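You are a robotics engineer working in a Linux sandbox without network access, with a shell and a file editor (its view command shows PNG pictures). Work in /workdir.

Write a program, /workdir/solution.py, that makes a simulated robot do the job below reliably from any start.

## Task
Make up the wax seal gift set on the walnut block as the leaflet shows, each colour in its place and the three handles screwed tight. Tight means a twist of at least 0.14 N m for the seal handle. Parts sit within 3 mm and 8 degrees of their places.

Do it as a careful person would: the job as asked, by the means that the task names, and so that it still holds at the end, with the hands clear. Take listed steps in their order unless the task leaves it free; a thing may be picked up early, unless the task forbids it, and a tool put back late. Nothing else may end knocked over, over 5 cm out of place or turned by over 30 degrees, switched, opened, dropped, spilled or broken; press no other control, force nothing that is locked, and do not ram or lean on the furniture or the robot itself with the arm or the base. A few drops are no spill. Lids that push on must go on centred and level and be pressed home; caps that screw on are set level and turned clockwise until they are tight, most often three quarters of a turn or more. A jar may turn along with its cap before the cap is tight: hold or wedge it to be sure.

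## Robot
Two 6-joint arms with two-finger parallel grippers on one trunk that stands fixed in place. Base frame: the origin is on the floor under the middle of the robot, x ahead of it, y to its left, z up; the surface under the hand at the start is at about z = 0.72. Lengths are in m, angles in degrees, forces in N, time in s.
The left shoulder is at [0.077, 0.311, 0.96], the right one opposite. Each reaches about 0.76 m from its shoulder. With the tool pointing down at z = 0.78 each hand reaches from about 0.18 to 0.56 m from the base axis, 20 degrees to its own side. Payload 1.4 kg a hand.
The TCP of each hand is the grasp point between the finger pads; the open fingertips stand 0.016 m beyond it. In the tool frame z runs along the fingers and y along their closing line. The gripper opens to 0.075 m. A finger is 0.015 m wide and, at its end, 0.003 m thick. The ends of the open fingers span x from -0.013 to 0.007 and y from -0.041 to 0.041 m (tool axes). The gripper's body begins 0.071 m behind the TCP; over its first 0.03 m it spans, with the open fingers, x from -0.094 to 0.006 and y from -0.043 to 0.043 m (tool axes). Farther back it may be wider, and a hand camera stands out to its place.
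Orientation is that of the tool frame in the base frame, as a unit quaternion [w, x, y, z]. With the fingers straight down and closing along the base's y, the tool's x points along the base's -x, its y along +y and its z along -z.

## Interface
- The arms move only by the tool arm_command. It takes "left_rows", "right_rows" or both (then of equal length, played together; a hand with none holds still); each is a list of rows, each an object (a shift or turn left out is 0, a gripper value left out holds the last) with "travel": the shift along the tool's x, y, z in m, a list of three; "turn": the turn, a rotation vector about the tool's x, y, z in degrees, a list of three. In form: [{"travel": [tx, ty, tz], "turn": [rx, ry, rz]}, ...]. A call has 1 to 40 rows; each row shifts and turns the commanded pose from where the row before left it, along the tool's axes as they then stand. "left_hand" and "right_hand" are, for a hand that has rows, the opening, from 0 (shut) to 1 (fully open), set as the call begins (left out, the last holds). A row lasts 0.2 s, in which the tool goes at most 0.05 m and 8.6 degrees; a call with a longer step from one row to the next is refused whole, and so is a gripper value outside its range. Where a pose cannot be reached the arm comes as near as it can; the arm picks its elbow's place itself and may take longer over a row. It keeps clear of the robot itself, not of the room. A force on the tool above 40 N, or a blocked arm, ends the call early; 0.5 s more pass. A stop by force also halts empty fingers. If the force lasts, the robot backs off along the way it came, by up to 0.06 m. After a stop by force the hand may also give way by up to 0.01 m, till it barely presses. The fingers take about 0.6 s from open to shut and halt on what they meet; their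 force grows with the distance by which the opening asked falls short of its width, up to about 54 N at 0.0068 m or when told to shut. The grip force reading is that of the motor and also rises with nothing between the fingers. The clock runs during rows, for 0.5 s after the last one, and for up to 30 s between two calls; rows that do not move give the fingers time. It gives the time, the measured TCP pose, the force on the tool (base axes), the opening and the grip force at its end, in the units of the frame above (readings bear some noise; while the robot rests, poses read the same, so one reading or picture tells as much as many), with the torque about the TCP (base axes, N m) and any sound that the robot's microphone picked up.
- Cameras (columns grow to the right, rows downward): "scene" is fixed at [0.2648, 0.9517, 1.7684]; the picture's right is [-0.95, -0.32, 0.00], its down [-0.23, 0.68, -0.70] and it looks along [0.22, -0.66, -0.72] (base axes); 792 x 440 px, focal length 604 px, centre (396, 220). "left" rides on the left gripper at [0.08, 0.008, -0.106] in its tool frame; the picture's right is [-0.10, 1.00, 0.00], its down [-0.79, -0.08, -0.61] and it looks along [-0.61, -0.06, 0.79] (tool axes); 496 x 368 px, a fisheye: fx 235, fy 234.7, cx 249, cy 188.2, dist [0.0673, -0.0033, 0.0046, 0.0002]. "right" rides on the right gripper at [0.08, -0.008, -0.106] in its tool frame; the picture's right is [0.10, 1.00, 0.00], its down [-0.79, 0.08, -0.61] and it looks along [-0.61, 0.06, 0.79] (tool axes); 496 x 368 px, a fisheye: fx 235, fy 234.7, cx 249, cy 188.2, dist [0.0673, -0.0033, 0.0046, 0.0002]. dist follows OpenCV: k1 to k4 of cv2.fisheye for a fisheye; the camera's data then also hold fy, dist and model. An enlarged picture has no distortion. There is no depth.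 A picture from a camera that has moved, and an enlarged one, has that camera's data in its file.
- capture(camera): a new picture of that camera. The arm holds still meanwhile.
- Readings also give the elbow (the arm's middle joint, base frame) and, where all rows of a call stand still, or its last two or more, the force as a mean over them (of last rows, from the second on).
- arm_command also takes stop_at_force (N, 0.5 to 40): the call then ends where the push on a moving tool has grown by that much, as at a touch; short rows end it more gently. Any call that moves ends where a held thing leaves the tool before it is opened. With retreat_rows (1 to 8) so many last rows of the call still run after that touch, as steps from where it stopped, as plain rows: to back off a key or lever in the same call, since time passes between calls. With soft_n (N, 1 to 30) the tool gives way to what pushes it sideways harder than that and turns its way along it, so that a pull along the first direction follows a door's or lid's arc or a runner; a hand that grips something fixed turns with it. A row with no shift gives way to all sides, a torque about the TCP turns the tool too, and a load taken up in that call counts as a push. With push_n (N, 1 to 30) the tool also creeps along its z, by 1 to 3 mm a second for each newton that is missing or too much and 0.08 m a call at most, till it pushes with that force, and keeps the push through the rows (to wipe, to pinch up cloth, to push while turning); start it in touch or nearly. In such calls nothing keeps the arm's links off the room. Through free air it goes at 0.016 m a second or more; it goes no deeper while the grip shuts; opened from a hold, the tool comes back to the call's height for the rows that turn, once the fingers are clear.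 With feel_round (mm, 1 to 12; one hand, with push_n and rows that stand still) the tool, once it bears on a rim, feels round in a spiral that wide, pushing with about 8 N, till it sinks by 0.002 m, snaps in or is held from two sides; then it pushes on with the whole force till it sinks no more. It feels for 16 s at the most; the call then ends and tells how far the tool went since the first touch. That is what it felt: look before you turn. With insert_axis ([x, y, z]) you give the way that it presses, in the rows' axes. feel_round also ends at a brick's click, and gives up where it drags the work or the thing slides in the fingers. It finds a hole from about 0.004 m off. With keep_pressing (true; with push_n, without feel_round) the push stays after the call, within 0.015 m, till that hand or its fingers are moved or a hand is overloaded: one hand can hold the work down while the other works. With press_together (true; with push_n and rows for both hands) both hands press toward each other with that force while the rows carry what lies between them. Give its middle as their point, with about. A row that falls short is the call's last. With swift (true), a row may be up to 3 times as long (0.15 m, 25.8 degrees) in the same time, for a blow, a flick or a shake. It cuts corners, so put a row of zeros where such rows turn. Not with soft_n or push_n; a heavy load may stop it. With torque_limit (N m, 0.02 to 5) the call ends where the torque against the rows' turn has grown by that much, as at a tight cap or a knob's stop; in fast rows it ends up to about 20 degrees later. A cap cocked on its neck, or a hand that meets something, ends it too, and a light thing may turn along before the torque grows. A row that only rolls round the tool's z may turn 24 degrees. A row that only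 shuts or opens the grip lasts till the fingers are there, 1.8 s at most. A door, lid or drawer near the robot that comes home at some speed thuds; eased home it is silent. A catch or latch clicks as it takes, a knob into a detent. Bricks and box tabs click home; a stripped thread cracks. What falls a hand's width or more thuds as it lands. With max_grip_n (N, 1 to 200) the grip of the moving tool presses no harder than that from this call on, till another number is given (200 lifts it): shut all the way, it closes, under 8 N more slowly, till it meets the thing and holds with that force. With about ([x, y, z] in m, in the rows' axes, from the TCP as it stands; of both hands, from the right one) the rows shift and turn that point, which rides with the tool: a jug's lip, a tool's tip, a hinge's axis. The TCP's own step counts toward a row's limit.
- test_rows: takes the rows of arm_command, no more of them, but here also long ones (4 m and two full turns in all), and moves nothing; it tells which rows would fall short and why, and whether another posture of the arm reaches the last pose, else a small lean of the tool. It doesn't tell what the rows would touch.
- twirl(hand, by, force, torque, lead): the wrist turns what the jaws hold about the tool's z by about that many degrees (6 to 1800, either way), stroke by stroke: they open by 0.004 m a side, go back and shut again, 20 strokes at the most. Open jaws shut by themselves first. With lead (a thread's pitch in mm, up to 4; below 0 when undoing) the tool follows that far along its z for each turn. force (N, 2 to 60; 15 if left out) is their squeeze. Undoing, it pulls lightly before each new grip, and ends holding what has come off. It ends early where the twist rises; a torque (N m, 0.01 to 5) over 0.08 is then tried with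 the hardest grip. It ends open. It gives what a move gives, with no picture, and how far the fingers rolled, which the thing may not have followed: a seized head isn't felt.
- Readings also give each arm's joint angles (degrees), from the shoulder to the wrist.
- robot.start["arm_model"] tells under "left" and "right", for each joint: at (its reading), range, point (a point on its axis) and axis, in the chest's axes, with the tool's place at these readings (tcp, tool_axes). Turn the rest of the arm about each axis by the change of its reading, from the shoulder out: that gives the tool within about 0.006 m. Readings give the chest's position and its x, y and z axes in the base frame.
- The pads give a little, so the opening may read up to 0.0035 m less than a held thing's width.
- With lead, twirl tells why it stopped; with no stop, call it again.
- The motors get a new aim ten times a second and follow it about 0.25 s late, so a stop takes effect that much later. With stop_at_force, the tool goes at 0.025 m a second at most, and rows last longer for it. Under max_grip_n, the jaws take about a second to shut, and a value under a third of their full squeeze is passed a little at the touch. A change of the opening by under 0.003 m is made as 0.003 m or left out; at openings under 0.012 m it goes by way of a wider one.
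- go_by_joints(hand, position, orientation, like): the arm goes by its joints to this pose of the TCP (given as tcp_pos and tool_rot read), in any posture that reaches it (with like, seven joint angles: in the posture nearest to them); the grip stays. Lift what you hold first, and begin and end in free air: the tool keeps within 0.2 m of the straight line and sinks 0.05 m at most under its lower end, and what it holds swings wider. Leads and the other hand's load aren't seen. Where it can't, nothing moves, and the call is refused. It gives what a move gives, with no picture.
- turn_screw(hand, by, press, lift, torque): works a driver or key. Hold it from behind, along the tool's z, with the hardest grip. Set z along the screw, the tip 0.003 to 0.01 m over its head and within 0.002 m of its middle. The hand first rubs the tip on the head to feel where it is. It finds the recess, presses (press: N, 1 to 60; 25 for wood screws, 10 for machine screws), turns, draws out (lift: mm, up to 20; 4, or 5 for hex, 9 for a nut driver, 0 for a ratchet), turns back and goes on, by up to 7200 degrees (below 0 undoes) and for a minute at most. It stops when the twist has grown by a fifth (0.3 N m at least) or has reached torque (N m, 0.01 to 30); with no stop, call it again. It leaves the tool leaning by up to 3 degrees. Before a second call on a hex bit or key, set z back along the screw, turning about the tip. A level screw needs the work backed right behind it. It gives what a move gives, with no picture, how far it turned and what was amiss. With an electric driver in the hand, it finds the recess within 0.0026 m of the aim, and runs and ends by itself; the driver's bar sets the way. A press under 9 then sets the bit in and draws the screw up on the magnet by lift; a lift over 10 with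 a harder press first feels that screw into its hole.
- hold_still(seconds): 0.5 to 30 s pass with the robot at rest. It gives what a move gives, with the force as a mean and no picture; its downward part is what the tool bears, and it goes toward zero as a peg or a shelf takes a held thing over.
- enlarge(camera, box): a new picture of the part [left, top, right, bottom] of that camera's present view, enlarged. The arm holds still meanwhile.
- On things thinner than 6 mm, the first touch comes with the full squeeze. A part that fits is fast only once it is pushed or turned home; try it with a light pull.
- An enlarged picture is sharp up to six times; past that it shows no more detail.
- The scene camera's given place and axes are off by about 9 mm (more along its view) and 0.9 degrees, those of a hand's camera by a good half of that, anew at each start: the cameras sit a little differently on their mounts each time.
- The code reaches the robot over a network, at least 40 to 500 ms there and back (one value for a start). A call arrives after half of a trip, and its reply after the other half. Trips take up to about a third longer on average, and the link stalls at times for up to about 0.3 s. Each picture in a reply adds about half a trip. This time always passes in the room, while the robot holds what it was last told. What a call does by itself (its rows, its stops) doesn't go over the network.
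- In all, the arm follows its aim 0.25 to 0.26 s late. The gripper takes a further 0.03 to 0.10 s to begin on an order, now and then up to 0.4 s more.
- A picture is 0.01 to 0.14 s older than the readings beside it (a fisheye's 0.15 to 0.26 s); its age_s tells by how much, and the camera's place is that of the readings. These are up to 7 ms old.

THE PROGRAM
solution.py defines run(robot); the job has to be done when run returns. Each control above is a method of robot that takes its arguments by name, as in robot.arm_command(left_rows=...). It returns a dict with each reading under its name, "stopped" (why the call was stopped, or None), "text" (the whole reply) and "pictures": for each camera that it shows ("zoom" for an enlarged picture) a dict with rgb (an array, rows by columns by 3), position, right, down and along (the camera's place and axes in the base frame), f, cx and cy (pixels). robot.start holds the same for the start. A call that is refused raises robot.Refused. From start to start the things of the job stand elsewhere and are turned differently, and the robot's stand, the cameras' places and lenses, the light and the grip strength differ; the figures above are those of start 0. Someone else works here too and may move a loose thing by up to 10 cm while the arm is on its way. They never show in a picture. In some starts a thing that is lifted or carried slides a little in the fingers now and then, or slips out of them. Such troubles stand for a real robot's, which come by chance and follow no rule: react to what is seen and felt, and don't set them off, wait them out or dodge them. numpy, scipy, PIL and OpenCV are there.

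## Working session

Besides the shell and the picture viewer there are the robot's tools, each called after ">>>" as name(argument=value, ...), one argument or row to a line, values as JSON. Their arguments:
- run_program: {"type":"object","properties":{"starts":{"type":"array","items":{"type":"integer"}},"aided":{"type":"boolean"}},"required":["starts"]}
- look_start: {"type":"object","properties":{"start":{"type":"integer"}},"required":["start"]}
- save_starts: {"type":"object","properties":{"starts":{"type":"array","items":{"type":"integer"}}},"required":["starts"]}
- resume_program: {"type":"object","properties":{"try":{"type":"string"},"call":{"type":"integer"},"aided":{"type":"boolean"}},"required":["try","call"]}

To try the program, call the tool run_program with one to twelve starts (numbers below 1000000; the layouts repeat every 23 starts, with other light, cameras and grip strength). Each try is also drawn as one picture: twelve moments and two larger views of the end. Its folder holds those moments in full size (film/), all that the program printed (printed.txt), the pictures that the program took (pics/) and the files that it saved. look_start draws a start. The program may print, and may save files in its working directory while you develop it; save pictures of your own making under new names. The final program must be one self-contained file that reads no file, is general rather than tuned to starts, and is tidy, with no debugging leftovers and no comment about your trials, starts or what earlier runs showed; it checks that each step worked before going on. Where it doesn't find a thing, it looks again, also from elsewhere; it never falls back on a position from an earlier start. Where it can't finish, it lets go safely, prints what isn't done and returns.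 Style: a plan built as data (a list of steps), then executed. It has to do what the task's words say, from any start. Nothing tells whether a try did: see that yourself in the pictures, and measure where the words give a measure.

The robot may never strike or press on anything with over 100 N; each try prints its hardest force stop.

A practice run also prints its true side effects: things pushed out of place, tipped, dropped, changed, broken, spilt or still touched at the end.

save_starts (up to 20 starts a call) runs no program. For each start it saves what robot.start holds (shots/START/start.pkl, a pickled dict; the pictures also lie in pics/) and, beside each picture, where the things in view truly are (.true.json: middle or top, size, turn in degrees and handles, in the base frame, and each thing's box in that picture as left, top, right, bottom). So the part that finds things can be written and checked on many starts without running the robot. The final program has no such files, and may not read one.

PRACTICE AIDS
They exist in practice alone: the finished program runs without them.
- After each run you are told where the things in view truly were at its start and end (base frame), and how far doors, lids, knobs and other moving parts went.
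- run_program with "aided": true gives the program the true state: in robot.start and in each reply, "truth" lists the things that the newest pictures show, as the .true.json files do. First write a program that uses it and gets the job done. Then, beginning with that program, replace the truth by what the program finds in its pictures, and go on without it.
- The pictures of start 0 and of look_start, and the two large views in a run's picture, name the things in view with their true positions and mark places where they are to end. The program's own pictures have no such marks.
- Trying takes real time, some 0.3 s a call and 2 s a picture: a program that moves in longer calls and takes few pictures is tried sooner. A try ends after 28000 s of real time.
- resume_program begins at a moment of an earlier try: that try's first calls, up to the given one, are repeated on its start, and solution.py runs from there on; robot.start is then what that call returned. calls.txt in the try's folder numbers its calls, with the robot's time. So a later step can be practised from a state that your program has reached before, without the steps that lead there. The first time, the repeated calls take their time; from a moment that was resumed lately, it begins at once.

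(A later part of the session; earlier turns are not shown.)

```bash
cd /workdir/dev; sed -n 271,520p work.py; cat job.py
```

```text
                self.lose(part, seen.pose)
                seen, hand = self.find(part), None
        raise Setback(f"the {part.name} is not seen the same way twice")

    def scoop(self, hand, grip, take):
        """With slanting jaws, slides the lower fingertip along the table in under a handle and keeps it down."""
        side = -int(np.sign(grip[2, 1]))
        finger = apply(grip @ shift(side * Y * take.opening / 2), FINGERS[side].corners)
        ahead = unit(-side * grip[:3, 1] * [1, 1, 0])
        touching = shift(-Z * (SURFACE.gap(finger).min() + MM)) @ grip
        path = [shift(ahead * mm * MM) @ touching for mm in range(-6, 5, 2)]
        hand.follow(between(hand.pose, path[0], 4 * MM) + path, pressing=True)
        for mm in (3, 5, 7):
            if hand.read("contact_force")[2] < 9:
                hand.follow([shift(-Z * mm * MM) @ path[-1]], pressing=True)

    def draw_near(self, rake, T):
        path = [T @ P for P in rake.path]
        down, up = ([shift(Z * mm * MM) @ P for mm in range(3, 25, 3)] for P in (path[0], path[-1]))
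        rake.hand.move(down[-1], 10 * MM)
        rake.hand.follow(down[::-1] + path + up)

    def pick_up(self, part, goal):
        """Takes a part. Where grips keep missing, it tries farther and nearer, which the camera is least sure of."""
        for _ in range(8):
            take, seen, route = self.approach(part, goal)
            if isinstance(take, Take):
                break
            self.draw_near(take, seen.pose)
        else:
            raise Setback(f"the {part.name} stays out of reach")
        hand, grip = take.hand, seen.pose @ take.grip
        misses = sum(length(other[:3, 3] - grip[:3, 3]) < 0.03 for other in self.failed_grips)
        sight = unit(middle_of(part, seen.pose) - (hand.pose @ hand.mount)[:3, 3])
        grip = shift(sight * FARTHER[misses % len(FARTHER)] * MM) @ grip
        self.failed_grips.append(grip)
        hand.move(hovering(grip, 24 * MM), opening=take.opening)
        if take.makeshift and abs(grip[2, 1]) > 0.4:
            self.scoop(hand, grip, take)
        else:
            hand.move(grip, 5 * MM, stop_at_force=10)
        hand.shut(part.form.squeeze)
        width = hand.width + part.form.squeeze * PAD_GIVE
        if abs(width - take.width) > 3.5 * MM:
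            raise Setback(f"the fingers have missed the {part.name}")
        hand.load = Load(part, part.form.as_felt(take.hold, width), width)
        self.sightings = [s for s in self.sightings if s is not seen and (s.part is not part or s.score > LIKELY)]
        hand.move(shift(0.015 * Z) @ hovering(hand.pose, HOVER - 0.015))
        self.watch(hand, first=True)
        self.failed_grips.pop()
        return take, route

    def release(self, hand):
        hand.open(hand.load.width + 2 * NARROW_GAP + MM)
        self.withdraw(hand)

    def set_down(self, hand, T):
        part, hold, _ = hand.load
        self.travel(hand, shift(Z * 0.04) @ T @ hold)
        with suppress(Setback):
            self.watch(hand)
        hand.move(shift(Z * 0.02) @ T @ hand.load.hold)
        lowest = apply(T, part.form.shape.corners)[:, 2].min()
        hand.move(shift(Z * (TABLE - PRESS - lowest)) @ T @ hand.load.hold, 4 * MM, pressing=True)
        self.release(hand)
        self.lose(part, T)

    def fetch(self, part, goal):
        """Gets a part into a hand in such a way that it can be put at its goal."""
        for _ in range(5):
            take, route = self.pick_up(part, goal)
            hand = take.hand
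            T, arrived = route.put(hand, hand.load.hold, hand.load.width, take.makeshift)
            if T is None:
                raise Setback(f"the {part.name} is held awkwardly")
            if arrived:
                return hand, T
            self.set_down(hand, T)
        raise Setback(f"the {part.name} does not come to lie handily")

    def gather(self):
        """Brings in the handles that have rolled far off, while none stands on the block in the arms' way."""
        for part in [part for part in PARTS.values() if part.form is HANDLE]:
            seen = max((s for s in self.sightings if s.part is part), key=lambda s: s.score, default=None)
            if seen and remote(self.hands, middle_of(part, seen.pose)):
                take, route = self.pick_up(part, seat_of("square pocket") @ shift(Z * ON_STUD))
                T, _ = route.put(take.hand, take.hand.load.hold, take.hand.load.width, makeshift=True)
                if T is None:
                    raise Setback(f"there is no place for the {part.name}")
                self.set_down(take.hand, T)

    def insert(self, hand, goal, depth):
        """Lines the held part up over its goal, where a rim stands this high, and lowers it home.

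        A stick that catches on the rim with one end is tried again toward the other. Otherwise a part that catches
        feels round, also nearer and farther, which the camera is least sure of."""
        part, obstacles, spot = hand.load.part, Obstacles(self.things()), middle_of(hand.load.part, goal)
        aside, downhill = np.zeros(3), None

        def above(height):
            return shift(Z * height + aside) @ goal @ hand.load.hold

        self.travel(hand, above(depth + 25 * MM))
        T = self.watch(hand)
        away = unit((spot - (hand.pose @ hand.mount)[:3, 3]) * [1, 1, 0])
        for farther, radius in ((0, 0), (0, 3), (0, 4.5), (-2, 3), (4, 3), (-2, 4.5)):
            step, radius = (farther * away, radius) if downhill is None else (2 * downhill, 0)
            goal, aside = nearest_turn(part.form, goal, T), aside + step * MM
            if hand.room(above(0)) < 2 or obstacles.crowding(above(depth - MM)[None], *np.full((2, 1), hand.width)) == np.inf:
                break
            hand.follow([above(depth + mm * MM) for mm in (14, 9, 4)])
            self.watch(hand, spot)
            down = [above(z) for z in np.linspace(depth + 3 * MM, depth - PRESS, 4)]
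            hand.follow(down + [shift(p) @ down[-1] for p in spiral(radius)] + [above(-2.5 * MM)], pressing=True)
            T = self.watch(hand, spot)
            if highest_corner(part.form, T, goal) < depth / 2 and length(middle_of(part, T)[:2] - spot[:2]) < 5 * MM:
                return goal
            downhill = -np.sign(T[2, 0] * T[0, 0]) * X if part.form is STICK and abs(T[2, 0]) > 0.03 else None
        if part.form is HANDLE or highest_corner(part.form, T, goal) > depth + 3 * MM:
            raise Setback(f"the {part.name} does not go in")
        return goal

    def put(self, name, goal, depth):
        part = PARTS[name]
        hand, goal = self.fetch(part, goal)
        self.placed[name] = self.insert(hand, goal, depth)
        self.sightings = [s for s in self.sightings if s.part is not part]
        self.release(hand)
        return hand

    def lay(self, name, pocket):
        if name not in self.placed:
            hand, part = self.put(name, seat_of(pocket), POCKET_DEPTH), PARTS[name]
            view = self.observe(hand, middle_of(part, self.placed[name]), part.form.shape.radius + 0.03, [name])
            if not self.sits(view, hand, name):
                self.check(name)

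    def recover(self):
        """After a setback, sets down what is still held and takes the hands out of the things."""
        for hand in self.hands:
            if hand.holding:
                with suppress(Setback):
                    self.put_aside(hand)
            if hand.holding:
                with suppress(Setback):
                    hand.move(shift(Z * (TABLE - hand.pose[2, 3])) @ hand.pose, 5 * MM, stop_at_force=8, pressing=True)
            if hand.load:
                self.lose(hand.load.part, hand.carried()[0][1])
            if hand.anchors and not hand.parked:
                with suppress(Setback):
                    hand.open(max(hand.width + 8 * MM, 15 * MM))
                    self.withdraw(hand)

    def put_aside(self, hand):
        hand.move(shift(Z * 0.03) @ hand.pose)
        part, hold, width = hand.load
        T, _ = Route(part.form, HERE, self.hands, Obstacles(self.things())).put(hand, hold, width, makeshift=True)
        if T is not None:
            self.set_down(hand, T)

    # Screwing

    def in_sight(self, eye, name, die, radius):
        """Whether the other parts leave a view of where a handle meets its die."""
        joint = apply(self.placed[die], ring(polygon(4, radius), SCREWED_HOME))
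        return not concealed(eye, joint, self.fixed([name, die])).any()

    def stroke(self, name, die):
        """The hand and the poses for a long clockwise stroke round a standing handle, with steep fingers if possible."""
        obstacles, options = Obstacles(self.fixed([name]) + self.loose()), []
        bulb = shift(np.r_[self.placed[name][:2, 3], 58 * MM + (ON_STUD + SCREWED_HOME) / 2 - POCKET_DEPTH])
        for hand, lean in product(self.hands, range(10, 56, 5)):
            poses = np.array([bulb @ tool_pose([0, 0, 0], heading, lean) @ shift(-PADS) for heading in range(720, 0, -6)])
            free = (hand.room(poses) > 12) & (hand.angles(poses)[:, 2] > BENT_ELBOW) & (hand.room(poses @ shift(-HOVER * Z)) > 6)
            free[free] = obstacles.crowding(poses[free], *np.outer([STROKE_OPENING, 27 * MM], np.ones(free.sum()))) < 2.5
            for first, last in np.flatnonzero(np.diff(np.r_[False, free, False])).reshape(-1, 2):
                spare = max(0, last - first - 25) // 2
                run = poses[first + spare:last - spare]
                while len(run) and not self.in_sight((run[-1] @ hand.mount)[:3, 3], name, die, 11 * MM):
                    run = run[:-1]
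                options += [(min(len(run), 25) - np.interp(lean, [0, 40, 55], [0, 5, 16]), hand, run)] * int(len(run) > 5)
        if not options:
            raise Setback(f"there is no room to turn the {name}")
        return max(options, key=lambda o: o[0])[1:]

    def examine(self, hand, name, die):
        """Looks how far a handle has gone down on its die, unless another part is in the way."""
        seat, blockers = self.placed[die], hand.gripper() + self.fixed([name, die])
        view = self.observe(hand, seat[:3, 3] + 0.03 * Z, 0.06, [name], anchor=False)
        if self.in_sight(view.eye, name, die, 6 * MM):
            D, _ = refit(view, PARTS[die], seat, blockers + [(HANDLE.shape, self.placed[name])], 4, [0.7, 0.7, 3], np.zeros(3))
            H, score = refit(view, PARTS[name], D @ inv(seat) @ self.placed[name], blockers, 3, [0.4, 0.4, 3], np.zeros(3))
            if score < LIKELY:
                raise Setback(f"the {name} does not show on its die")
            self.placed[name] = seat @ shift(Z * np.clip((inv(D) @ H)[2, 3], SCREWED_HOME, ON_STUD))

    def is_down(self, name, die):
        return self.placed[name][2, 3] - self.placed[die][2, 3] < SCREWED_HOME + 1.5 * MM

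    def rehearse(self, hand, poses, name, die):
        """Goes backward along a stroke with open fingers, and tells the poses to aim at so as to follow it truly."""
        self.travel(hand, poses[-1] @ shift(-HOVER * Z), STROKE_OPENING)
        self.examine(hand, name, die)
        marks, errors = [len(poses) - 1, len(poses) // 2, 0], []
        for last, mark in zip(marks[:1] + marks, marks):
            hand.follow(between(hand.pose, poses[last], 10 * MM) + list(poses[mark:last][::-1]), STROKE_PACE)
            self.examine(hand, name, die)
            errors.append(hand.error)
        errors = interp1d(marks, errors, axis=0)(range(len(poses)))
        return np.array([nudged(T, *-error) for T, error in zip(poses, errors)])

    def twist(self, hand, poses, piece):
        """Turns through a stroke piece by piece, and tells how far it got and whether the handle withstood."""
        for end in range(piece, len(poses) + piece - 1, piece):
            hand.follow(shift(-Z * PRESS) @ poses[end - piece + 1:end + 1], STROKE_PACE, pressing=True)
            if hand.read("wrist_torque")[2] > TWIST:
                return end, True
        return len(poses), False

    def screw_on(self, name, die):
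        """Sets a handle on its die's stud and turns it stroke by stroke, till it has twice withstood the twist."""
        if self.amiss(name, slack=6 * MM):
            self.lose(PARTS[name], self.placed[name])
            self.check(die)
        if die not in self.placed:
            raise Setback(f"the {die} is not in its pocket")
        if name not in self.placed:
            self.put(name, self.placed[die] @ shift(Z * ON_STUD), STUD_TOP - ON_STUD)
        hand, poses = self.stroke(name, die)
        poses, stops, turned = self.rehearse(hand, poses, name, die), 0, 0
        while turned < 3000 and stops < 4:
            hand.error = np.zeros((2, 3))
            hand.shut(STROKE_GRIP if turned < 2000 else 200)
            if abs(hand.width - 26 * MM) > 3 * MM:
                raise Setback(f"the fingers have missed the {name}")
            end, withstood = self.twist(hand, poses, 5 if stops or self.is_down(name, die) else len(poses))
            hand.open(STROKE_OPENING)
            self.examine(hand, name, die)
            stops, turned = (stops + 1) * withstood, turned + 6 * end
            if stops > 1 and self.is_down(name, die):
                self.placed[name] = self.placed[die] @ shift(Z * SCREWED_HOME)
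                return self.withdraw(hand)
            hand.error = np.zeros((2, 3))
            hand.follow(poses[end::-1], STROKE_PACE)
        raise Setback(f"the {name} does not get tight")


# ---------------------------------------------------------------- the job

Step = namedtuple("Step", "aim action arguments", defaults=[()])

STICKS = {"red stick": "slot 1", "green stick": "slot 2", "blue stick": "slot 3", "purple stick": "slot 4"}
LIGHT = {"tea light": "round pocket"}
DIES = {f"{shape} die": f"{shape} pocket" for shape in ("square", "hexagonal", "triangular")}
SEALS = {"teal handle": "square die", "pink handle": "hexagonal die", "yellow handle": "triangular die"}

PLAN = [
    Step("the block found", Bench.find_block),
    Step("the table looked over", Bench.survey),
    *[Step(f"the {name} in {slot}", Bench.lay, (name, slot)) for name, slot in STICKS.items()],
    Step("the sticks checked", Bench.check, (*STICKS,)),
    *[Step(f"the {name} in the {pocket}", Bench.lay, (name, pocket)) for name, pocket in {**LIGHT, **DIES}.items()],
    Step("the tea light and the dies checked", Bench.check, (*LIGHT, *DIES)),
    Step("the handles within easy reach", Bench.gather),
    *[Step(f"the {name} tight on the {die}", Bench.screw_on, (name, die)) for name, die in SEALS.items()],
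    Step("the whole set checked", Bench.check, (*PARTS,)),
]
TRIES = 12


def attempt(bench, step):
    try:
        step.action(bench, *step.arguments)
        return True
    except Exception as trouble:
        print(f"Setback on the way to {step.aim}: {trouble}")
        with suppress(Exception):
            bench.recover()
        return False


def run(robot):
    """Always does the first step that is still open; a part that comes loose opens its steps again."""
    bench, done, tries = Bench(robot), set(), dict.fromkeys(PLAN, TRIES)
    while step := next((s for s in (PLAN if PLAN[0] in done else PLAN[:1]) if s not in done and tries[s]), None):
        tries[step] -= 1
        worked = attempt(bench, step)
        done = {s for s in done if bench.upset.isdisjoint(s.arguments)} | ({step} if worked else set())
        bench.upset.clear()
    for hand in bench.hands:
        with suppress(Setback, robot.Refused):
            if hand.anchors:
                bench.park(hand)
    for step in PLAN:
        if step not in done:
            print(f"Not done: {step.aim}")
```

```bash
cd /workdir/dev; cat see.py
```

```text
# ---------------------------------------------------------------- finding things

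NEAREST = 0.02


@dataclass(eq=False)
class Sighting:
    part: Part
    pose: np.ndarray
    score: float
    distance: float


def middle_of(part, T):
    return apply(T, part.form.shape.middle)


def nearest_turn(form, goal, T):
    return max(goal @ form.turns, key=lambda G: (G[:3, :3] * T[:3, :3]).sum())


def attitude(form, up, yaw, middle=(0, 0, 0)):
    """The pose of a part with its middle at a place and one of its directions pointing up."""
    return shift(middle) @ turn(Z * yaw) @ turn(swing(up, Z)) @ shift(-form.shape.middle)


def silhouette(view, things, size=None, corner=0, scale=1):
    mask = np.zeros(size or view.rgb.shape[:2], np.uint8)
    for shape, T in things:
        for solid in shape.solids:
            points = apply(T, solid.corners)
            if ((points - view.eye) @ view.pose[:3, 2]).min() < NEAREST:
                points = apply(T, spread(*solid.ends, 0.01)[0])
                points = points[(points - view.eye) @ view.pose[:3, 2] > NEAREST]
            if len(points):
                pixels = (view.pixels(points) - corner) * scale
                cv2.fillConvexPoly(mask, cv2.convexHull(np.int32(np.rint(8 * pixels))), 1, shift=3)
    return mask.astype(np.float32)


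def grown(mask, pixels):
    disc = cv2.getStructuringElement(cv2.MORPH_ELLIPSE, (2 * int(abs(pixels) + 0.5) + 1,) * 2)
    return (cv2.dilate if pixels > 0 else cv2.erode)(mask, disc)


def search_block(view, middle):
    """The poses near a place at which pale pockets in a green frame match the picture best."""
    step, half, reach = 4, np.array([23, 37]), 85
    pockets, top, border = np.zeros((3, *(2 * half[::-1] + 1)), np.float32)
    for place, outline in POCKETS.values():
        cv2.fillPoly(pockets, [np.int32(8 * ((outline(0) + place) / step + half))], 1, shift=3)
    cv2.fillPoly(top, [np.int32(rectangle(145, 255) / step + half)], 1)
    cv2.polylines(border, [np.int32(rectangle(162, 272) / step + half)], True, 1, 3)
    pattern = np.dstack([pockets / pockets.sum() - (top - pockets) / (top - pockets).sum(), border / border.sum()])
    signs = np.dstack([view.likeness("pale"), view.likeness("green")])
    grid = np.dstack(np.meshgrid(*[np.arange(-reach, reach + 1) * step * MM] * 2, [0]))
    found = []
    for pitch, yaw in product((-6, -3, 0, 3, 6), range(0, 360, 5)):
        T = turn(view.pose[:3, 0] * pitch, view.eye) @ shift(middle) @ turn(Z * yaw)
        pixels = view.pixels(apply(T, grid))
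        score = cv2.matchTemplate(sample(signs, pixels) * view.shows(pixels)[..., None], pattern, cv2.TM_CCORR)
        _, best, _, (i, j) = cv2.minMaxLoc(score)
        found.append((best, T @ shift(grid[j + half[1], i + half[0]])))
    return [T for _, T in sorted(found, key=lambda f: -f[0])[:8]]


def guesses(view, form, spot, evidence, earlier):
    """Poses near a spot at which a part, lying as it did earlier or another way, covers the evidence well."""
    cell, inner, outer = form.shape.radius / 16, 22, 36
    scale, centre = length(spot - view.eye) / view.f / cell, view.pixels(spot)
    pixels = centre + np.dstack(np.meshgrid(*[np.arange(-outer, outer + 1)] * 2)) / scale
    patch = sample(evidence, pixels) * view.shows(pixels, 0)
    sight, tries, kept = unit(spot - view.eye), [], []
    poses = [shift(spot - apply(T, form.shape.middle)) @ T for T in earlier]
    poses += [attitude(form, up, yaw, spot) for up, yaw in product(form.rests + form.leanings, range(0, 360, form.yaw_step))]
    for i, T in enumerate(poses):
        mask = silhouette(view, [(form.skin, T)], (2 * inner + 1,) * 2, centre - inner / scale, scale)
        _, cover, _, place = cv2.minMaxLoc(cv2.matchTemplate(patch, mask, cv2.TM_CCORR))
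        tries.append((cover * (1.05 if i < len(earlier) else form.usual(T) ** 0.5), T, place))
    tries.sort(key=lambda t: -t[0])
    for cover, T, place in tries:
        if len(kept) == form.guesses or (kept and cover < 0.7 * tries[0][0]):
            break
        if all(form.apart(T, other) > 20 for other in kept):
            ray = view.rays(centre + (np.array(place) + inner - outer) / scale)
            kept.append(shift(view.eye + ray * ((spot - view.eye) @ sight) / (ray @ sight) - spot) @ T)
    return kept


def landed(view, part, T):
    """The poses along the line of sight at which a part touches the ground, the nearest to the given one first."""
    sight = unit(middle_of(part, T) - view.eye)
    ahead = FOOTING.landings(apply(T, part.form.shape.surface), sight, np.arange(-80, 80, 0.5) * MM)
    return [shift(sight * d) @ T for d in sorted(ahead, key=abs)] or [T]


def judge(view, part, T, like, clear, blockers):
    """Fits a part to the picture and rates how well its edges, its colour and its footing agree."""
    form, sight = part.form, middle_of(part, T) - view.eye
    distance, sight = length(sight), unit(sight)
    level = np.ptp(SURFACE.heights[SURFACE.cells(apply(T, form.shape.surface))]) < MM
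    tilt = 2 if level and form.lean(T) < 1 else 8
    slack = (3 + 25 * distance * length(sight[:2]) / abs(sight[2])) / abs(sight[2])
    span = max(4.0, 3 * MM * view.f / distance)
    T, edges = fit(view, form.shape, T, [tilt, tilt, 8], 2.5 * np.eye(3) + np.outer(sight, sight) * slack / 2,
                   blockers, view.outline(part.colour), span)
    mask = silhouette(view, [(form.skin, T)])
    beside = grown(mask, span) * (1 - grown(silhouette(view, [(form.shape, T)]), 1)) * (4 if part.colour == "white" else 1)
    covered = (mask * like).sum()
    colour = covered / (covered + (mask * (1 - like) * clear).sum() + (beside * like).sum() + 1)
    whole = min(1, 1.3 * covered / (mask.sum() + 1)) * view.shows(view.pixels(apply(T, form.shape.corners))).mean()
    lacking = landed(view, part, T)[0][:3, 3] - T[:3, 3]
    footing = 0.5 + 0.5 / (1 + (length(lacking) / MM / slack / 2) ** 2)
    footing *= np.interp(form.lean(T), [4, 10], [1, 0.7 if level else 1]) * np.interp(-sight[2], [0.2, 0.4], [0.3, 1])
    T = shift(lacking * np.interp(distance, [0.12, 0.3], [0.5, 1])) @ T
    return Sighting(part, T, edges * colour * np.sqrt(whole) * footing * form.usual(T), distance)


def colour_map(view, colour, faded):
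    """How much each pixel looks like a part of this colour, given what of the fixture lies behind it."""
    like = view.likeness(colour, faded)
    if colour == "green":
        rim = silhouette(view, [(Shape(FRAME), HERE)]) * (1 - silhouette(view, [(Shape(BLOCK), HERE)]))
        return like * (1 - 0.5 * grown(rim, 4))
    if colour == "white":
        return like * (1 - 0.5 * grown(silhouette(view, [(FLOORS, HERE)]), 5))
    if colour == "gold":
        dull = np.clip(6 * (view.tone[..., 2] - 0.3), 0, 1) * (abs(view.tone[..., 1] - 0.35) < 0.3)
        return np.maximum(like, dull * (1 - grown(silhouette(view, [(FIXTURE, HERE)]), 4)))
    return like


def identify(view, parts, spot, like, clear, blockers, earlier):
    """The best account of a patch of colour: one of some parts, as it was seen earlier or in a new pose."""
    earlier = [s for s in earlier if s.part in parts and length(middle_of(s.part, s.pose) - spot) < 0.06
               and silhouette(view, [(s.part.form.shape, s.pose)], (1, 1), view.pixels(spot)).any()]
    starts = [(s.part, s.pose) for s in earlier]
    starts += [(part, T) for part in parts
               for guess in guesses(view, part.form, spot, like - (1 - like) * clear, [s.pose for s in earlier if s.part is part])
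               for T in landed(view, part, guess)]
    best = None
    while starts:
        new = max((judge(view, part, T, like, clear, blockers) for part, T in starts), key=lambda s: s.score)
        if best and new.score < best.score + 0.02:
            break
        best, starts = new, [(new.part, new.pose @ slide) for slide in new.part.form.slides]
    return best


def detect(view, parts, blockers, earlier):
    """The parts that show in a picture."""
    found, blockers = [], list(blockers)
    taken = grown(silhouette(view, blockers), 2)
    for colour in dict.fromkeys(part.colour for part in parts):
        vivid, like = (colour_map(view, colour, faded) * (1 - taken) for faded in (False, True))
        left = grown(grown(np.uint8(vivid > 0.6), -3), 3)
        while left.any():
            _, labels, stats, centres = cv2.connectedComponentsWithStats(left)
            blob = 1 + stats[1:, cv2.CC_STAT_AREA].argmax()
            ray = view.rays(centres[blob])
            distance = min(GROUND.landings((view.eye - 8 * MM * Z)[None], ray, np.arange(0.04, 1, MM)), default=1)
            spot, area = view.eye + distance * ray, stats[blob, cv2.CC_STAT_AREA] * (distance / view.f / MM) ** 2
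            fitting = [p for p in parts if p.colour == colour and 0.12 * (p.form.shape.radius / MM) ** 2 < area < 4000]
            on_table = -0.34 < spot[0] < 0.3 and abs(spot[1]) < 0.56
            best = on_table and identify(view, fitting, spot, like, 1 - taken, blockers + [(RAISED, HERE)], earlier)
            if best and best.score > 0.15:
                found.append(best)
                blockers.append((best.part.form.shape, best.pose))
                mask = grown(silhouette(view, blockers[-1:]), MM * view.f / distance)
                taken, like = np.maximum(taken, mask), like * (1 - mask)
                left = grown(grown(left * np.uint8(1 - mask), -3), 3)
            else:
                left[labels == blob] = 0
    return found


def refit(view, part, T, blockers, turns, shifts, pivot=None, starts=(HERE,)):
    """The pose of a part that is known to be about somewhere, and how well it fits."""
    span, blockers = MM * view.f / length(middle_of(part, T) - view.eye), blockers + [(RAISED, HERE)]

    def best_from(poses, spans):
        return max((fit(view, part.form.shape, P, turns, shifts, blockers, view.outline(part.colour), span * mm, T, pivot)
                    for P, mm in product(poses, spans)), key=lambda f: f[1])

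    found, _ = best_from([start @ T for start in starts], (1.5, 4))
    return best_from([found @ slide for slide in [HERE, *part.form.slides]], (1, 2.5))


def in_fingers(view, part, T, tool, blockers, firm):
    """The pose of a held part and how well it fits. That it has swung or slid is believed only if that fits better.

    Nor is a firm hold readily taken to have crept on the pads."""
    closing, pads = tool[:3, 1], apply(tool, 10 * MM * Z)
    across, spin = np.outer(closing, closing), np.outer(T[:3, 2], T[:3, 2])
    turns, shifts, pivot = 1.5 * np.eye(3) + 7 * (across + spin), 3 * np.eye(3) - 2 * across, apply(inv(T), pads)
    kept = refit(view, part, T, blockers, turns, shifts, pivot)
    if firm:
        unmoved = refit(view, part, T, blockers, turns, 0.15 * np.eye(3) + 0.3 * across, pivot)
        kept = unmoved if unmoved[1] > kept[1] - 0.05 else kept
    if kept[1] > 0.55:
        return kept
    slides = [shift(tool[:3, :3] @ [x * MM, 0, z * MM]) @ turn(closing * swung, pads)
              for x, z in ((0, 0), (7, 0), (-7, 0), (0, 6)) for swung in (0, 15, -15)]
    slid = refit(view, part, T, blockers, turns, shifts, pivot, slides)
    return slid if slid[1] > kept[1] + 0.12 else kept


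def astray(view, form, T, goal):
    """How far the corners of a part seem from their places at the most; depth, which shows less well, counts less."""
    corners = apply(T, form.shape.corners)
    off, sight = corners - apply(nearest_turn(form, goal, T), form.shape.corners), unit(corners - view.eye)
    return length(off - 0.5 * sight * (off * sight).sum(1, keepdims=True)).max()


class Landmarks:
    """The edges that a picture should show of the fixture and of the parts that are in their places."""
    middle = np.zeros(3)

    def __init__(self, view, fixture, placed, blockers, gap):
        found, fixture = [], (fixture, HERE)
        for thing in [fixture, *placed]:
            shape, T = thing
            points, along, outline = shape.edges(apply(inv(T), view.eye), gap)
            points, along = apply(T, points), along @ T[:3, :3].T
            keep = view.shows(view.pixels(points)) & ((points[:, 2] > 0.5 * MM) | (thing is fixture))
            keep[keep] = ~view.hidden(points[keep], blockers + [other for other in placed if other is not thing])
            found.append((points[keep], along[keep], outline[keep] & (thing is fixture)))
        self.found = [np.concatenate(x) for x in zip(*found)]

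    def edges(self, eye, gap):
        return self.found


def localise(view, tool, point, placed, blockers):
    """The tool's pose as the set in a picture tells it, and how much of the block's top (0 to 1) bears that out."""
    top = ring(np.array(list(product(range(-70, 71, 10), range(-125, 126, 10)))), 0) * MM
    shown = (view.shows(view.pixels(top)) & ~view.hidden(top, blockers)).mean()
    if shown < 0.08:
        return tool, 0.0
    span, pale = MM * view.f / length(point - view.eye), view.likeness("pale")
    marks = Landmarks(view, FIXTURE, placed, blockers, 5 * MM / span)
    starts = [(0, 0, 1.5), (0, 0, 4), *ring(polygon(6, 4), 2)]
    T, score = max((fit(view, marks, shift(view.pose[:3, :2] @ [x, y] * MM), 0.8, 3, [], pale, max(3, span * mm), HERE, tool[:3, 3])
                    for x, y, mm in starts), key=lambda f: f[1])
    return inv(T) @ tool, shown * (score > 0.3)


def orient(view, tool, point, placed, blockers):
    """The tool's pose as the board's edges tell it, or None. As they leave much open, it comes with a covariance (mm, degrees)."""
    span, cork = MM * view.f / length(point - view.eye), view.likeness("cork")
    marks = Landmarks(view, BARE, placed, blockers, MM)
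    starts = [(0, 0, 2), (0, 0, 5), *ring(polygon(6, 5), 2.5), *ring(polygon(10, 11), 2.5)]
    T, score = max((fit(view, marks, shift(view.pose[:3, :2] @ [x, y] * MM), 0.7, 5, [], cork, max(3, span * mm), HERE, tool[:3, 3])
                    for x, y, mm in starts), key=lambda f: f[1] - 0.01 * length(apply(f[0], point) - point) / MM)
    if score < 0.45 or not (found := edge_marks(view, marks, T, cork, [], 2)):
        return None
    points, pull, place, weight = found
    J = np.c_[unit(pull), np.radians(np.cross(points - tool[:3, 3], unit(pull))) / MM] / 1.3
    return inv(T) @ tool, inv(J.T @ (J * met(place, weight)[:, None]) + 1e-4 * np.eye(6))
```

```bash
cd /workdir/dev; cat hand.py; cat tr.py; cat sm.sh
```

```text
# ---------------------------------------------------------------- the robot

SIDE = {"left": 1.0, "right": -1.0}
JOINT_RANGE = np.array([[-140, 140], [-88, 118], [16, 175], [-88, 88], [-88, 88], [-118, 118]], float)
UPPER_ARM, FOREARM, ELBOW_KINK, BENT_ELBOW = 0.264, 0.2523, 13.77, 45
WRIST = np.array([-0.044, 0, -0.1663])
PADS = np.array([-2, 0, 7]) * MM
FULL_OPENING, PAD_GIVE = 0.075, 0.033 * MM


def finger_solids(side):
    """A finger whose pad lies at y = 0, from sections (z, x from, x to, y from, y to)."""
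    sections = [(16, -4.3, 5, 0, 2), (14, -6.8, 6.5, 0, 2.7), (-12, -29, 6.5, 0, 7.5), (-53, -80, 6.5, 3.8, 25)]
    corners = [[(x, side * y, z) for x in (a, b) for y in (c, d)] for z, a, b, c, d in sections]
    return [Solid(np.concatenate(part) * MM) for part in (corners[:3], corners[2:])]


FINGERS = {side: Shape(*finger_solids(side)) for side in (-1, 1)}
PALM = Shape(box((-90, -43, -101), (8, 43, -62)))
BODY = Shape(*PALM.solids, box((55, -28, -135), (106, 28, -92)), prism(polygon(8, 30) - (44, 0), -330, -101))


def tool_pose(p, heading=0.0, lean=0.0):
    """Fingers down, turned to a heading and leaning out along it, with the camera behind."""
    return shift(p) @ turn(Z * heading) @ turn(Y * (180 - lean))


def hub(name):
    return np.array([0.06, 0.3 * SIDE[name], 0.96])


def joint_angles(name, T):
    x, z = T[..., :3, 0], T[..., :3, 2]
    wrist = T[..., :3, 3] + T[..., :3, :3] @ WRIST - hub(name)
    outward = unit(wrist * [1, 1, 0])
    pitch = np.arctan2((z * outward).sum(-1), z[..., 2]) % (2 * np.pi)
    out = (wrist * outward).sum(-1) - 0.02 - 0.074 * np.sin(pitch)
    up = wrist[..., 2] - 0.074 * np.cos(pitch)
    upper, fore = UPPER_ARM, FOREARM
    cosine = (out ** 2 + up ** 2 - upper ** 2 - fore ** 2) / (2 * upper * fore)
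    bend = np.arccos(np.clip(cosine, -1, 1))
    shoulder = np.arctan2(out, up) - np.arctan2(fore * np.sin(bend), upper + fore * np.cos(bend))
    elbow = bend + np.radians(ELBOW_KINK)
    level = np.cos(pitch)[..., None] * outward - np.sin(pitch)[..., None] * Z
    return np.degrees(np.stack([
        np.arctan2(wrist[..., 1], wrist[..., 0]), shoulder, elbow - np.maximum(cosine - 1, 0), pitch - shoulder - elbow,
        np.arcsin(np.clip((z * np.cross(Z, outward)).sum(-1), -1, 1)),
        np.arctan2((np.cross(level, x) * z).sum(-1), (level * x).sum(-1))], -1))


def pose_at(name, angles):
    base, shoulder, elbow, wrist, side, roll = angles
    arm = shift(hub(name)) @ turn(Z * base) @ shift(0.02 * X) @ turn(Y * shoulder)
    arm = arm @ shift(UPPER_ARM * Z) @ turn(Y * (elbow - ELBOW_KINK)) @ shift(FOREARM * Z) @ turn(Y * (wrist + ELBOW_KINK))
    return arm @ shift(0.074 * Z) @ turn(-X * side) @ turn(Z * roll) @ shift(-WRIST)


def bent(name, T, by):
    """Where a tool pose goes when the joints turn on by some degrees."""
    angles = joint_angles(name, T)
    return pose_at(name, angles + by) @ inv(pose_at(name, angles)) @ T


def blend(A, B, part):
    rotation, travel = offset(A, B)
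    return nudged(A, rotation * part, travel * part)


def between(A, B, step=0.04, degrees=7.5):
    rotation, travel = offset(A, B)
    count = int(max(1, np.ceil(length(travel) / step), np.ceil(length(rotation) / degrees)))
    return [blend(A, B, (i + 1) / count) for i in range(count)]


def paced(name, chain, pace):
    """The rows, call by call, that go along a chain of poses with a gentle start and end.

    No joint turns faster than the pace, and the elbow the slower the straighter it is."""
    angles = joint_angles(name, np.array(chain))
    angles[:, 2] = 100 * np.log(np.maximum(angles[:, 2] - ELBOW_KINK, 8))
    turns = abs(np.diff(angles, axis=0)).max(1).clip(0, 60)
    clock, ramp = np.r_[0, np.cumsum(np.maximum(1, turns / pace))], int(min(turns.max(), pace) / 2.5)
    calls = int(np.ceil(clock[-1] / (40 - ramp)))
    ticks = np.arange(int(np.ceil(clock[-1] / calls)) + ramp) + 1
    progress = np.r_[0, np.cumsum(np.tile(np.minimum(ticks, ticks[::-1]).clip(0, ramp + 1), calls))]
    places = np.interp(progress / progress[-1] * clock[-1], clock, range(len(chain)))
    poses = np.array([blend(chain[int(at)], chain[int(np.ceil(at))], at % 1) for at in places])
    rows = [{"travel": S[:3, 3].tolist(), "turn": turn_of(S).tolist()} for S in inv(poses[:-1]) @ poses[1:]]
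    return [rows[i:i + len(ticks)] for i in range(0, len(rows), len(ticks))]


class Setback(Exception):
    """A step has not worked."""


Load = namedtuple("Load", "part hold width")


class Hand:
    """One arm with its camera.

    Its poses are true ones in the block's frame. They follow from the readings by where the robot stands (base),
    what the joints' readings lack (bias) and what the last picture showed beyond that (error)."""

    def __init__(self, robot, name):
        self.robot, self.name, self.reply = robot, name, robot.start
        self.lens = robot.start["pictures"][name]
        self.base, self.bias, self.error = np.eye(4), np.zeros(6), np.zeros((2, 3))
        self.doubt, self.anchors = np.diag([30.0, 30, 30, 5, 3, 3, 3, 3, 3]) ** 2, []
        self.aim, self.load, self.parked = self.reading, None, False
        axes = np.array([self.lens[k] for k in ("right", "down", "along")]).T
        self.mount = inv(self.reading) @ frame(Rotation.from_matrix(axes).as_matrix(), self.lens["position"])

    def read(self, what):
        return self.reply[f"{self.name}_{what}"]

    @property
    def reading(self):
        return frame(Rotation.from_quat(np.roll(self.read("tool_rot"), -1)).as_matrix(), self.read("tcp_pos"))

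    @property
    def pose(self):
        return nudged(self.reckoned(), *self.error)

    @property
    def width(self):
        return self.read("width")

    @property
    def holding(self):
        return self.load is not None and self.width > 3 * MM

    def reckoned(self, more=0):
        return self.base @ bent(self.name, self.reading, self.bias + more)

    def as_read(self, T):
        return bent(self.name, inv(self.base) @ nudged(T, *-self.error), -self.bias)

    def correct(self, tool, vagueness=0, anchor=True):
        """Takes a pose for the true one, as far as it is neither vague nor unlikely.

        An anchor in a new posture also improves base and bias, by a Kalman step."""
        def gap(A, B):
            rotation, travel = offset(A, B)
            return np.r_[travel / MM, rotation]

        reckoned, angles = self.reckoned(), joint_angles(self.name, self.reading)
        H = np.c_[np.eye(6)[:, :3], np.transpose([gap(reckoned, self.reckoned(more)) for more in np.eye(6)])]
        expected = H @ self.doubt @ H.T + np.diag([1.5] * 3 + [0.45] * 3) ** 2
        weights, surprise = inv(expected + vagueness), gap(reckoned, tool)
        if np.any(vagueness) and surprise @ weights @ surprise > 25:
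            return
        change = expected @ weights @ gap(self.pose, tool)
        tool, at_ease = nudged(self.pose, change[3:], change[:3] * MM), length(offset(self.reading, self.aim)[1]) < 4 * MM
        if anchor and at_ease and all(abs(angles - other).max() > 8 for other in self.anchors):
            gain = self.doubt @ H.T @ weights
            step = gain @ surprise
            self.base, self.bias = shift(step[:3] * MM) @ self.base, self.bias + step[3:]
            self.doubt = self.doubt - gain @ H @ self.doubt
            self.anchors.append(angles)
        self.error = np.array(offset(self.reckoned(), tool))

    def outward(self, point):
        """The level way from the shoulder to a point."""
        return (point - apply(self.base, hub(self.name))) * [1, 1, 0]

    def angles(self, T):
        return joint_angles(self.name, inv(self.base) @ T) - self.bias

    def room(self, T):
        """Degrees left to the nearest joint's end or to the robot's body, or mm to the full reach; below zero it is out of reach."""
        angles = self.angles(T)
        inward, bend = -SIDE[self.name] * angles[..., 0], angles[..., 2] - ELBOW_KINK
        body = np.minimum(70 - inward, 170 - angles[..., 2] - np.maximum(inward, 12))
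        joints = np.minimum(angles - JOINT_RANGE[:, 0], JOINT_RANGE[:, 1] - angles).min(-1)
        return np.min([joints, body, 0.0157 * bend * abs(bend) + 2], 0)

    def gripper(self):
        return [(FINGERS[s], self.pose @ shift(s * Y * self.width / 2)) for s in (-1, 1)] + [(PALM, self.pose)]

    def carried(self):
        return [(self.load.part.form.shape, self.pose @ inv(self.load.hold))] if self.load else []

    def command(self, rows, opening=None, **options):
        if opening is not None:
            options[f"{self.name}_hand"] = float(np.clip(opening / FULL_OPENING, 0, 1))
        self.parked, self.reply = False, self.robot.arm_command(**{f"{self.name}_rows": rows}, **options)
        if self.reply["stopped"]:
            self.aim = self.reading
        if self.load and abs(self.width - self.load.width) > 5 * MM:
            self.load = self.load._replace(width=self.width)
            raise Setback(f"the {self.load.part.name} has slipped")
        if self.reply["stopped"] and "stop_at_force" not in options:
            raise Setback(f"the {self.name} arm was stopped: {self.reply['stopped']}")

    def settle(self):
        for _ in range(5):
            before = self.reading
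            self.command([{}])
            if alike(self.reading, before, 0.4, 0.25):
                return

    def follow(self, poses, pace=10, pressing=False, **options):
        """Leads the tool through poses. In free air, a part of what it then lags behind its aim is made up for."""
        chain = [self.aim]
        for T in poses if len(poses) else [self.pose]:
            chain += between(chain[-1], self.as_read(T), 0.047, 8.2)
        calls, self.aim = paced(self.name, chain, pace), chain[-1]
        for rows in calls:
            self.command(rows, **options)
            if self.reply["stopped"]:
                break
        self.settle()
        if not pressing:
            rotation, travel = offset(self.reading, self.aim)
            self.aim = nudged(self.reading, (0.7 * rotation).clip(-0.6, 0.6), (0.7 * travel).clip(-2 * MM, 2 * MM))

    def move(self, T, step=0.02, **options):
        self.follow(between(self.pose, T, step), **options)

    def shut(self, force):
        self.command([{}] * 3, 0, max_grip_n=force)

    def open(self, opening):
        self.load = None
        self.command([{}] * 3, opening)

    def arc(self, *vias):
        """Poses from here through some others with the joints turning evenly, within their ranges and the elbow bent."""
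        angles, path = self.angles(np.array([self.pose, *vias])), []
        on_way = angles[1:-1]
        on_way[:, 2] = np.maximum(on_way[:, 2], ELBOW_KINK)
        on_way[:, 1:4] += np.outer(np.maximum(BENT_ELBOW - on_way[:, 2], 0), [-0.5, 1, -0.5])
        on_way[:] = on_way.clip(JOINT_RANGE[:, 0] + 5, JOINT_RANGE[:, 1] - 5)
        for first, last in zip(angles, angles[1:]):
            count, excess = 1, 1
            while excess >= 1 and abs(last - first).max() > 0.1:
                count = int(np.ceil(count * excess * 1.01))
                poses = [self.base @ pose_at(self.name, q + self.bias) for q in np.linspace(first, last, count)]
                excess = max(max(length(r) / 8, length(p) / 0.045) for r, p in map(offset, poses, poses[1:]))
                path += poses[1:] * int(excess < 1)
        return path

    def vantages(self, point, distance, aside=0):
        """Poses that show a point above the fingertips, with costs that favour near and steep views."""
        found = []
        for factor, above, lean in product((1, 1.2, 1.45, 1.75), (21, 31), range(-10, 50, 5)):
            T = tool_pose([0, 0, 0], bearing(self.outward(point)) + aside, lean)
            sight = T @ self.mount @ turn(X * above) @ shift(Z * distance * factor)
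            T = shift(point - sight[:3, 3]) @ T
            if self.room(T) > 20:
                found.append((factor / abs(sight[2, 2]) ** 1.5 + 0.03 * above, T))
        return sorted(found, key=lambda f: f[0])

    def look(self, point, radius):
        """An enlarged picture of what lies round a point."""
        local = apply(inv(self.pose @ self.mount), point)
        off_axis = min(np.arctan2(length(local[:2]), local[2]), 1.0)
        bent = off_axis * np.polyval(np.r_[self.lens["dist"][::-1], 1], off_axis ** 2)
        pixel = unit(local[:2]) * bent * self.lens["f"] + [self.lens["cx"], self.lens["cy"]]
        half = np.clip(np.arctan2(radius, length(local)) * self.lens["f"], 40, 110)
        middle = np.clip(pixel, half, np.array(self.lens["rgb"].shape[1::-1]) - half)
        return self.enlarge(np.r_[middle - half, middle + half])

    def enlarge(self, window):
        picture = self.robot.enlarge(camera=self.name, box=[int(v) for v in window])["pictures"]["zoom"]
        return View(picture, self.pose @ self.mount)

    def calibrate(self):
        """Finds how the camera sits on its mount from where the open fingertips show."""
        view, tool = self.enlarge([149, 130, 349, 330]), self.pose
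        dark = np.clip((np.percentile(view.tone[..., 0], 85) - 0.35 - view.tone[..., 0]) / 0.4, 0, 1)
        fingers = Shape(*[Solid(s.corners + side * Y * self.width / 2) for side in FINGERS for s in FINGERS[side].solids])
        roots = [(Shape(box((-90, -80, -101), (8, 80, -35))), tool)]
        T, score = max((fit(view, fingers, tool @ shift(np.array([x, y, 0]) * MM), 0.2, 6, roots, dark, 14, tool, np.zeros(3))
                        for x, y in product(range(-10, 11, 5), repeat=2)), key=lambda f: f[1])
        if score > 0.35:
            self.mount = inv(T @ shift(0.9 * MM * Z)) @ view.pose
        return score > 0.35


# ---- development tracing
import pickle, time, base64, traceback
np.set_printoptions(precision=1, suppress=True, linewidth=250)
_T = dict(calls=0, t=0, truth=None, views=[], marks=[], f=open("trace.txt", "w", buffering=1), t0=time.process_time())
def note(*a): print("%3d %4.0f" % (_T["calls"], _T["t"]), *a, file=_T["f"])
def _p(T): return "%s r%s" % (T[:3, 3] * 1000, turn_of(T))
class Recorder:
    def __init__(s, robot):
        s.robot, s.start, s.Refused = robot, robot.start, robot.Refused
        if RESUME:
            s.start = s.hold_still(seconds=.5)
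            s.start["pictures"] = {n: s.capture(camera=n)["pictures"][n] for n in SIDE}
    def __getattr__(s, k):
        def call(**a):
            r = getattr(s.robot, k)(**a); _T["calls"] += 1; _T["t"] = r.get("time_s", _T["t"])
            if "truth" in r: _T["truth"] = [t for t in r["truth"] if "size" in t]
            if k == "arm_command":
                h = "left" if "left_rows" in a else "right"; F = np.array(r[h + "_contact_force"])
                odd = [l for l in r["text"].split("\n") if ":" not in l[:26] or any(w in l.lower() for w in ("sound", "hear", "short", "reach"))]
                odd = [l for l in odd if l.strip() and "joints allow" not in l]
                if r["stopped"] or odd or length(F) > 12: note("  !", h, "F", F, r["stopped"] or "", " | ".join(odd)[:260])
            return r
        return call
def _wrap(cls, name, after=None, before=None):
    f = getattr(cls, name)
    def g(self, *a, **k):
        b = before(self, *a, **k) if before else None
        r = f(self, *a, **k)
        if after: after(r, b, self, *a, **k)
        return r
    setattr(cls, name, g)
def _view(v, b, h, window):
    v.rec = dict(call=_T["calls"], hand=h.name, window=list(window), pose=v.pose, f=v.f, centre=v.centre, items=[], truth=_T["truth"], reading=h.reading, base=h.base, bias=h.bias, mount=h.mount, width=h.width, joints=h.read("joint angles"), error=h.error, load=h.load and (h.load.part.name, h.load.hold))
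    _T["views"].append(v.rec)
_wrap(Hand, "enlarge", _view)
_wrap(Hand, "calibrate", lambda r, b, h: note("calibrate", h.name, r, _p(inv(b) @ h.mount)), lambda h: h.mount)
_localise, _fit = localise, fit
def fit(*a, **k):
    r = _fit(*a, **k); _T["q"] = max(_T.get("q", 0), r[1]); return r
def localise(view, tool, point, placed, blockers):
    _T["q"] = 0; T, shown = _localise(view, tool, point, placed, blockers); r, p = offset(tool, T)
    if _T["q"]: note("   loc q%.2f shown%.2f" % (_T["q"], shown), r, p * 1000)
    view.rec["loc"], view.rec["shown"], view.rec["blockers"], view.rec["point"] = _T["q"], shown, len(blockers), point
    view.rec["placed"] = dict(_T["bench"].placed)
    if shown: view.rec["pose"] = T @ view.rec["mount"]
    return T, shown
_wrap(Bench, "__init__", lambda r, b, s, robot: _T.update(bench=s))
_orient = orient
def orient(view, tool, *a):
    _T["q"] = 0; r = _orient(view, tool, *a); _T["oriented"] = r and (_T["q"], tool); return r
def _observed(v, b, s, h, *a, **k):
    v.rec["pose"] = v.pose
    if _T.get("oriented"): note("   board q%.2f" % _T["oriented"][0], offset(_T["oriented"][1], h.pose)[0], offset(_T["oriented"][1], h.pose)[1] * 1000)
    _T["oriented"] = None
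_wrap(Bench, "observe", _observed)
def _learnt(r, b, h, tool, *a, **k):
    if len(h.anchors) > b[0]: note("   anchor", h.name, len(h.anchors), "innov", b[1][0], b[1][1] * 1000, "bias", h.bias, "base", inv(h.base)[:3, 3] * 1000)
_wrap(Hand, "correct", _learnt, lambda h, tool, *a, **k: (len(h.anchors), offset(h.reckoned(), tool)))
_detect = detect
def detect(view, *a):
    S = _detect(view, *a); view.rec["items"] += [(s.part.name, s.pose, s.score) for s in S]
    note("   see", "; ".join("%s %.2f %s t%.0f" % (s.part.name[:9], s.score, (middle_of(s.part, s.pose) * 1000).round().astype(int), angle(s.pose[:3, 2], Z)) + (" " + _near(s.part, s.pose)) * bool(s.distance < .3 and s.score > .4) for s in S))
    return S
_refit, _astray = refit, astray
def refit(view, part, T, *a, **k):
    r = _refit(view, part, T, *a, **k)
    view.rec["items"].append((part.name, *r)); d = offset(T @ shift(part.form.shape.middle), r[0] @ shift(part.form.shape.middle))
    note("   fit", part.name, "q%.2f" % r[1], "at", r[0][:3, 3] * 1000, "t%.1f" % angle(r[0][:3, 2], Z), "moved", d[0], d[1] * 1000, _near(part, r[0]))
    return r
_inf = in_fingers
def in_fingers(view, part, *a, **k):
    r = _inf(view, part, *a, **k)
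    if r[0] is not view.rec["items"][-1][1]: view.rec["items"].append((part.name, *r)); note("   fit", part.name, "q%.2f" % r[1], "at", r[0][:3, 3] * 1000, "t%.1f" % angle(r[0][:3, 2], Z), "chosen", _near(part, r[0]))
    return r
def astray(*a):
    r = _T["astray"] = _astray(*a); return r
def _near(part, T):
    if not _T["truth"]: return ""
    B = [t for v in _T["views"] for t in v["truth"] or [] if "walnut" in t["name"]]
    if not B: return ""
    o = np.array(B[0]["centre"]) + [0, 0, .01]; c = middle_of(part, T)
    t = min([t for t in _T["truth"] if part.name.split()[-1] in t["name"]], key=lambda t: length(t["centre"] - o - c), default=None)
    return "" if t is None else "TRUE%s t%s" % (((t["centre"] - o - c) * 1000).round().astype(int), t["tilt"])
def _take(k, b, R, T, sur):
    G = T @ k.grip
    if isinstance(k, Rake): return note(" RAKE", k.hand.name, "cost %.1f n%d lean%.0f room%.0f" % (k.cost, len(k.path), angle(G[:3, 2], -Z), k.hand.room(G)), "at", middle_of(PARTS["pink handle"], T) * 1000)
    note(" take", k.hand.name, "MAKESHIFT" * int(k.makeshift), "cost %.1f w%.0f open%.0f lean%.0f roll%.0f skew%.0f room%.0f" % (k.cost, k.width * 1000, k.opening * 1000, angle(G[:3, 2], -Z), angle(G[:3, 1], Z) - 90, length(offset(k.grip, k.hold)[0]), k.hand.room(G)))
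_wrap(Route, "take", _take)
_wrap(Bench, "draw_near", lambda r, *a: note(" DRAWN"))
_wrap(Route, "put", lambda r, *a, **k: note(" put", r[1], r[0] is not None and _p(r[0])))
_wrap(Hand, "shut", lambda r, b, h, f: note("  shut w%.1f g%s" % (h.width * 1000, h.read("finger_force")), "F", h.read("contact_force")))
_wrap(Bench, "sits", lambda r, b, s, v, h, n, *a: note(" sits", n, r, "%.1f" % (_T.get("astray", 0) * 1000)))
_wrap(Bench, "stroke", lambda r, b, s, n, d: note(" stroke", r[0].name, len(r[1]) * 6, "lean%.0f" % angle(r[1][0][:3, 2], -Z)))
_wrap(Bench, "examine", lambda r, b, s, h, n, d: note("  gap %.1f" % ((s.placed[n][2, 3] - s.placed[d][2, 3] - SCREWED_HOME) * 1000), "err", h.error[1] * 1000, "F", h.read("contact_force"), "M", h.read("wrist_torque")))
def _settled(r, b, h):
    d = length(h.reading[:3, 3] - b[0][:3, 3]) * 1000; _T.setdefault("settles", []).append((_T["calls"] - b[1], d))
    if _T["calls"] - b[1] > 2 or d > 3: note("   settle", h.name, _T["calls"] - b[1], "%.1f" % d, np.array(h.read("joint angles")).round().astype(int))
_wrap(Hand, "settle", _settled, lambda h: (h.reading, _T["calls"]))
_wrap(Hand, "follow", lambda r, b, h, poses, *a, **k: k.get("pressing") and note("  pressed", offset(poses[-1], h.pose)[1] * 1000, offset(poses[-1], h.pose)[0], "F", h.read("contact_force"), "M", h.read("wrist_torque"), "w%.1f" % (h.width * 1000)))
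_wrap(Hand, "follow", lambda r, b, h, poses, *a, **k: h.load and len(poses) == 3 and not k and note("  lag", offset(poses[-1], h.pose)[1] * 1000))
_hc = highest_corner
def highest_corner(*a):
    r = _hc(*a); note("  corner %.1f" % (r * 1000)); return r
import sys
_wrap(Bench, "recover", None, lambda s: note("RECOVER", "" if isinstance(sys.exc_info()[1], Setback) else "CRASH " + traceback.format_exc()))
_init = Setback.__init__
def _said(s, *a):
    note("SETBACK", *a); _init(s, *a); _T["setbacks"] = _T.get("setbacks", 0) + 1
    if _T["setbacks"] > LIMIT: raise _Enough
class _Enough(BaseException): pass
Setback.__init__ = _said
def _state(b):
    return dict(hands=[dict(mount=h.mount, base=h.base, error=h.error, bias=h.bias, doubt=h.doubt, aim=h.aim, anchors=list(h.anchors), parked=h.parked) for h in b.hands], sightings=[(s.part.name, s.pose, s.score, s.distance) for s in b.sightings], placed=dict(b.placed))
_attempt = attempt
def attempt(bench, step, *a, **k):
    i = PLAN.index(step)
    if RESUME:
        S = pickle.loads(base64.b64decode(RESUME))
        if i < S["step"] and not _T.get("resumed"): return True
        if i == S["step"] and not _T.get("resumed"):
            _T["resumed"] = True; _T["calls"] += S["call"]
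            for h, d in zip(bench.hands, S["hands"]): h.__dict__.update(d)
            bench.sightings = [Sighting(PARTS[n], *r) for n, *r in S["sightings"]]; bench.placed = S["placed"]
    if STEPS and i not in STEPS: return True
    note("STEP", i, step.aim, "cpu %.0f" % (time.process_time() - _T["t0"])); _T["marks"].append(dict(_state(bench), step=i, call=_T["calls"]))
    return _attempt(bench, step, *a, **k)
_run = run
def run(robot):
    try: _run(Recorder(robot))
    except _Enough: print("dev limit on setbacks")
    except Exception: note("CRASH", traceback.format_exc()); raise
    finally:
        note("END cpu %.0f rss %d" % (time.process_time() - _T["t0"], __import__("resource").getrusage(0).ru_maxrss / 1024)); pickle.dump(dict(views=_T["views"], marks=_T["marks"], settles=_T.get("settles")), open("log.pkl", "wb"))
#!/bin/bash
# one line per start: steps, | = goal put, S = set down, c = insertion try, X = setback, t = stroke
for d in /workdir/runs/$(printf %03d $1)_start*; do echo -n "${d##*start}> "; awk '/STEP/{if(n!="")printf "%s:%s ", n, c; n=$4; c=""} /put True/{c=c"|"} /put False/{c=c"S"} /corner/{c=c"c"} /SETBACK/{c=c"X"} / stroke /{c=c"T"} /shut w2[4-7].* g[3-9][0-9]\.|shut w2[4-7].* g[4-9]/{k++} /END/{e=$0} END{printf "%s:%s [%s]\n", n, c, e}' $d/trace.txt | sed -E 's/\b[0-9]+: //g'; done
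```

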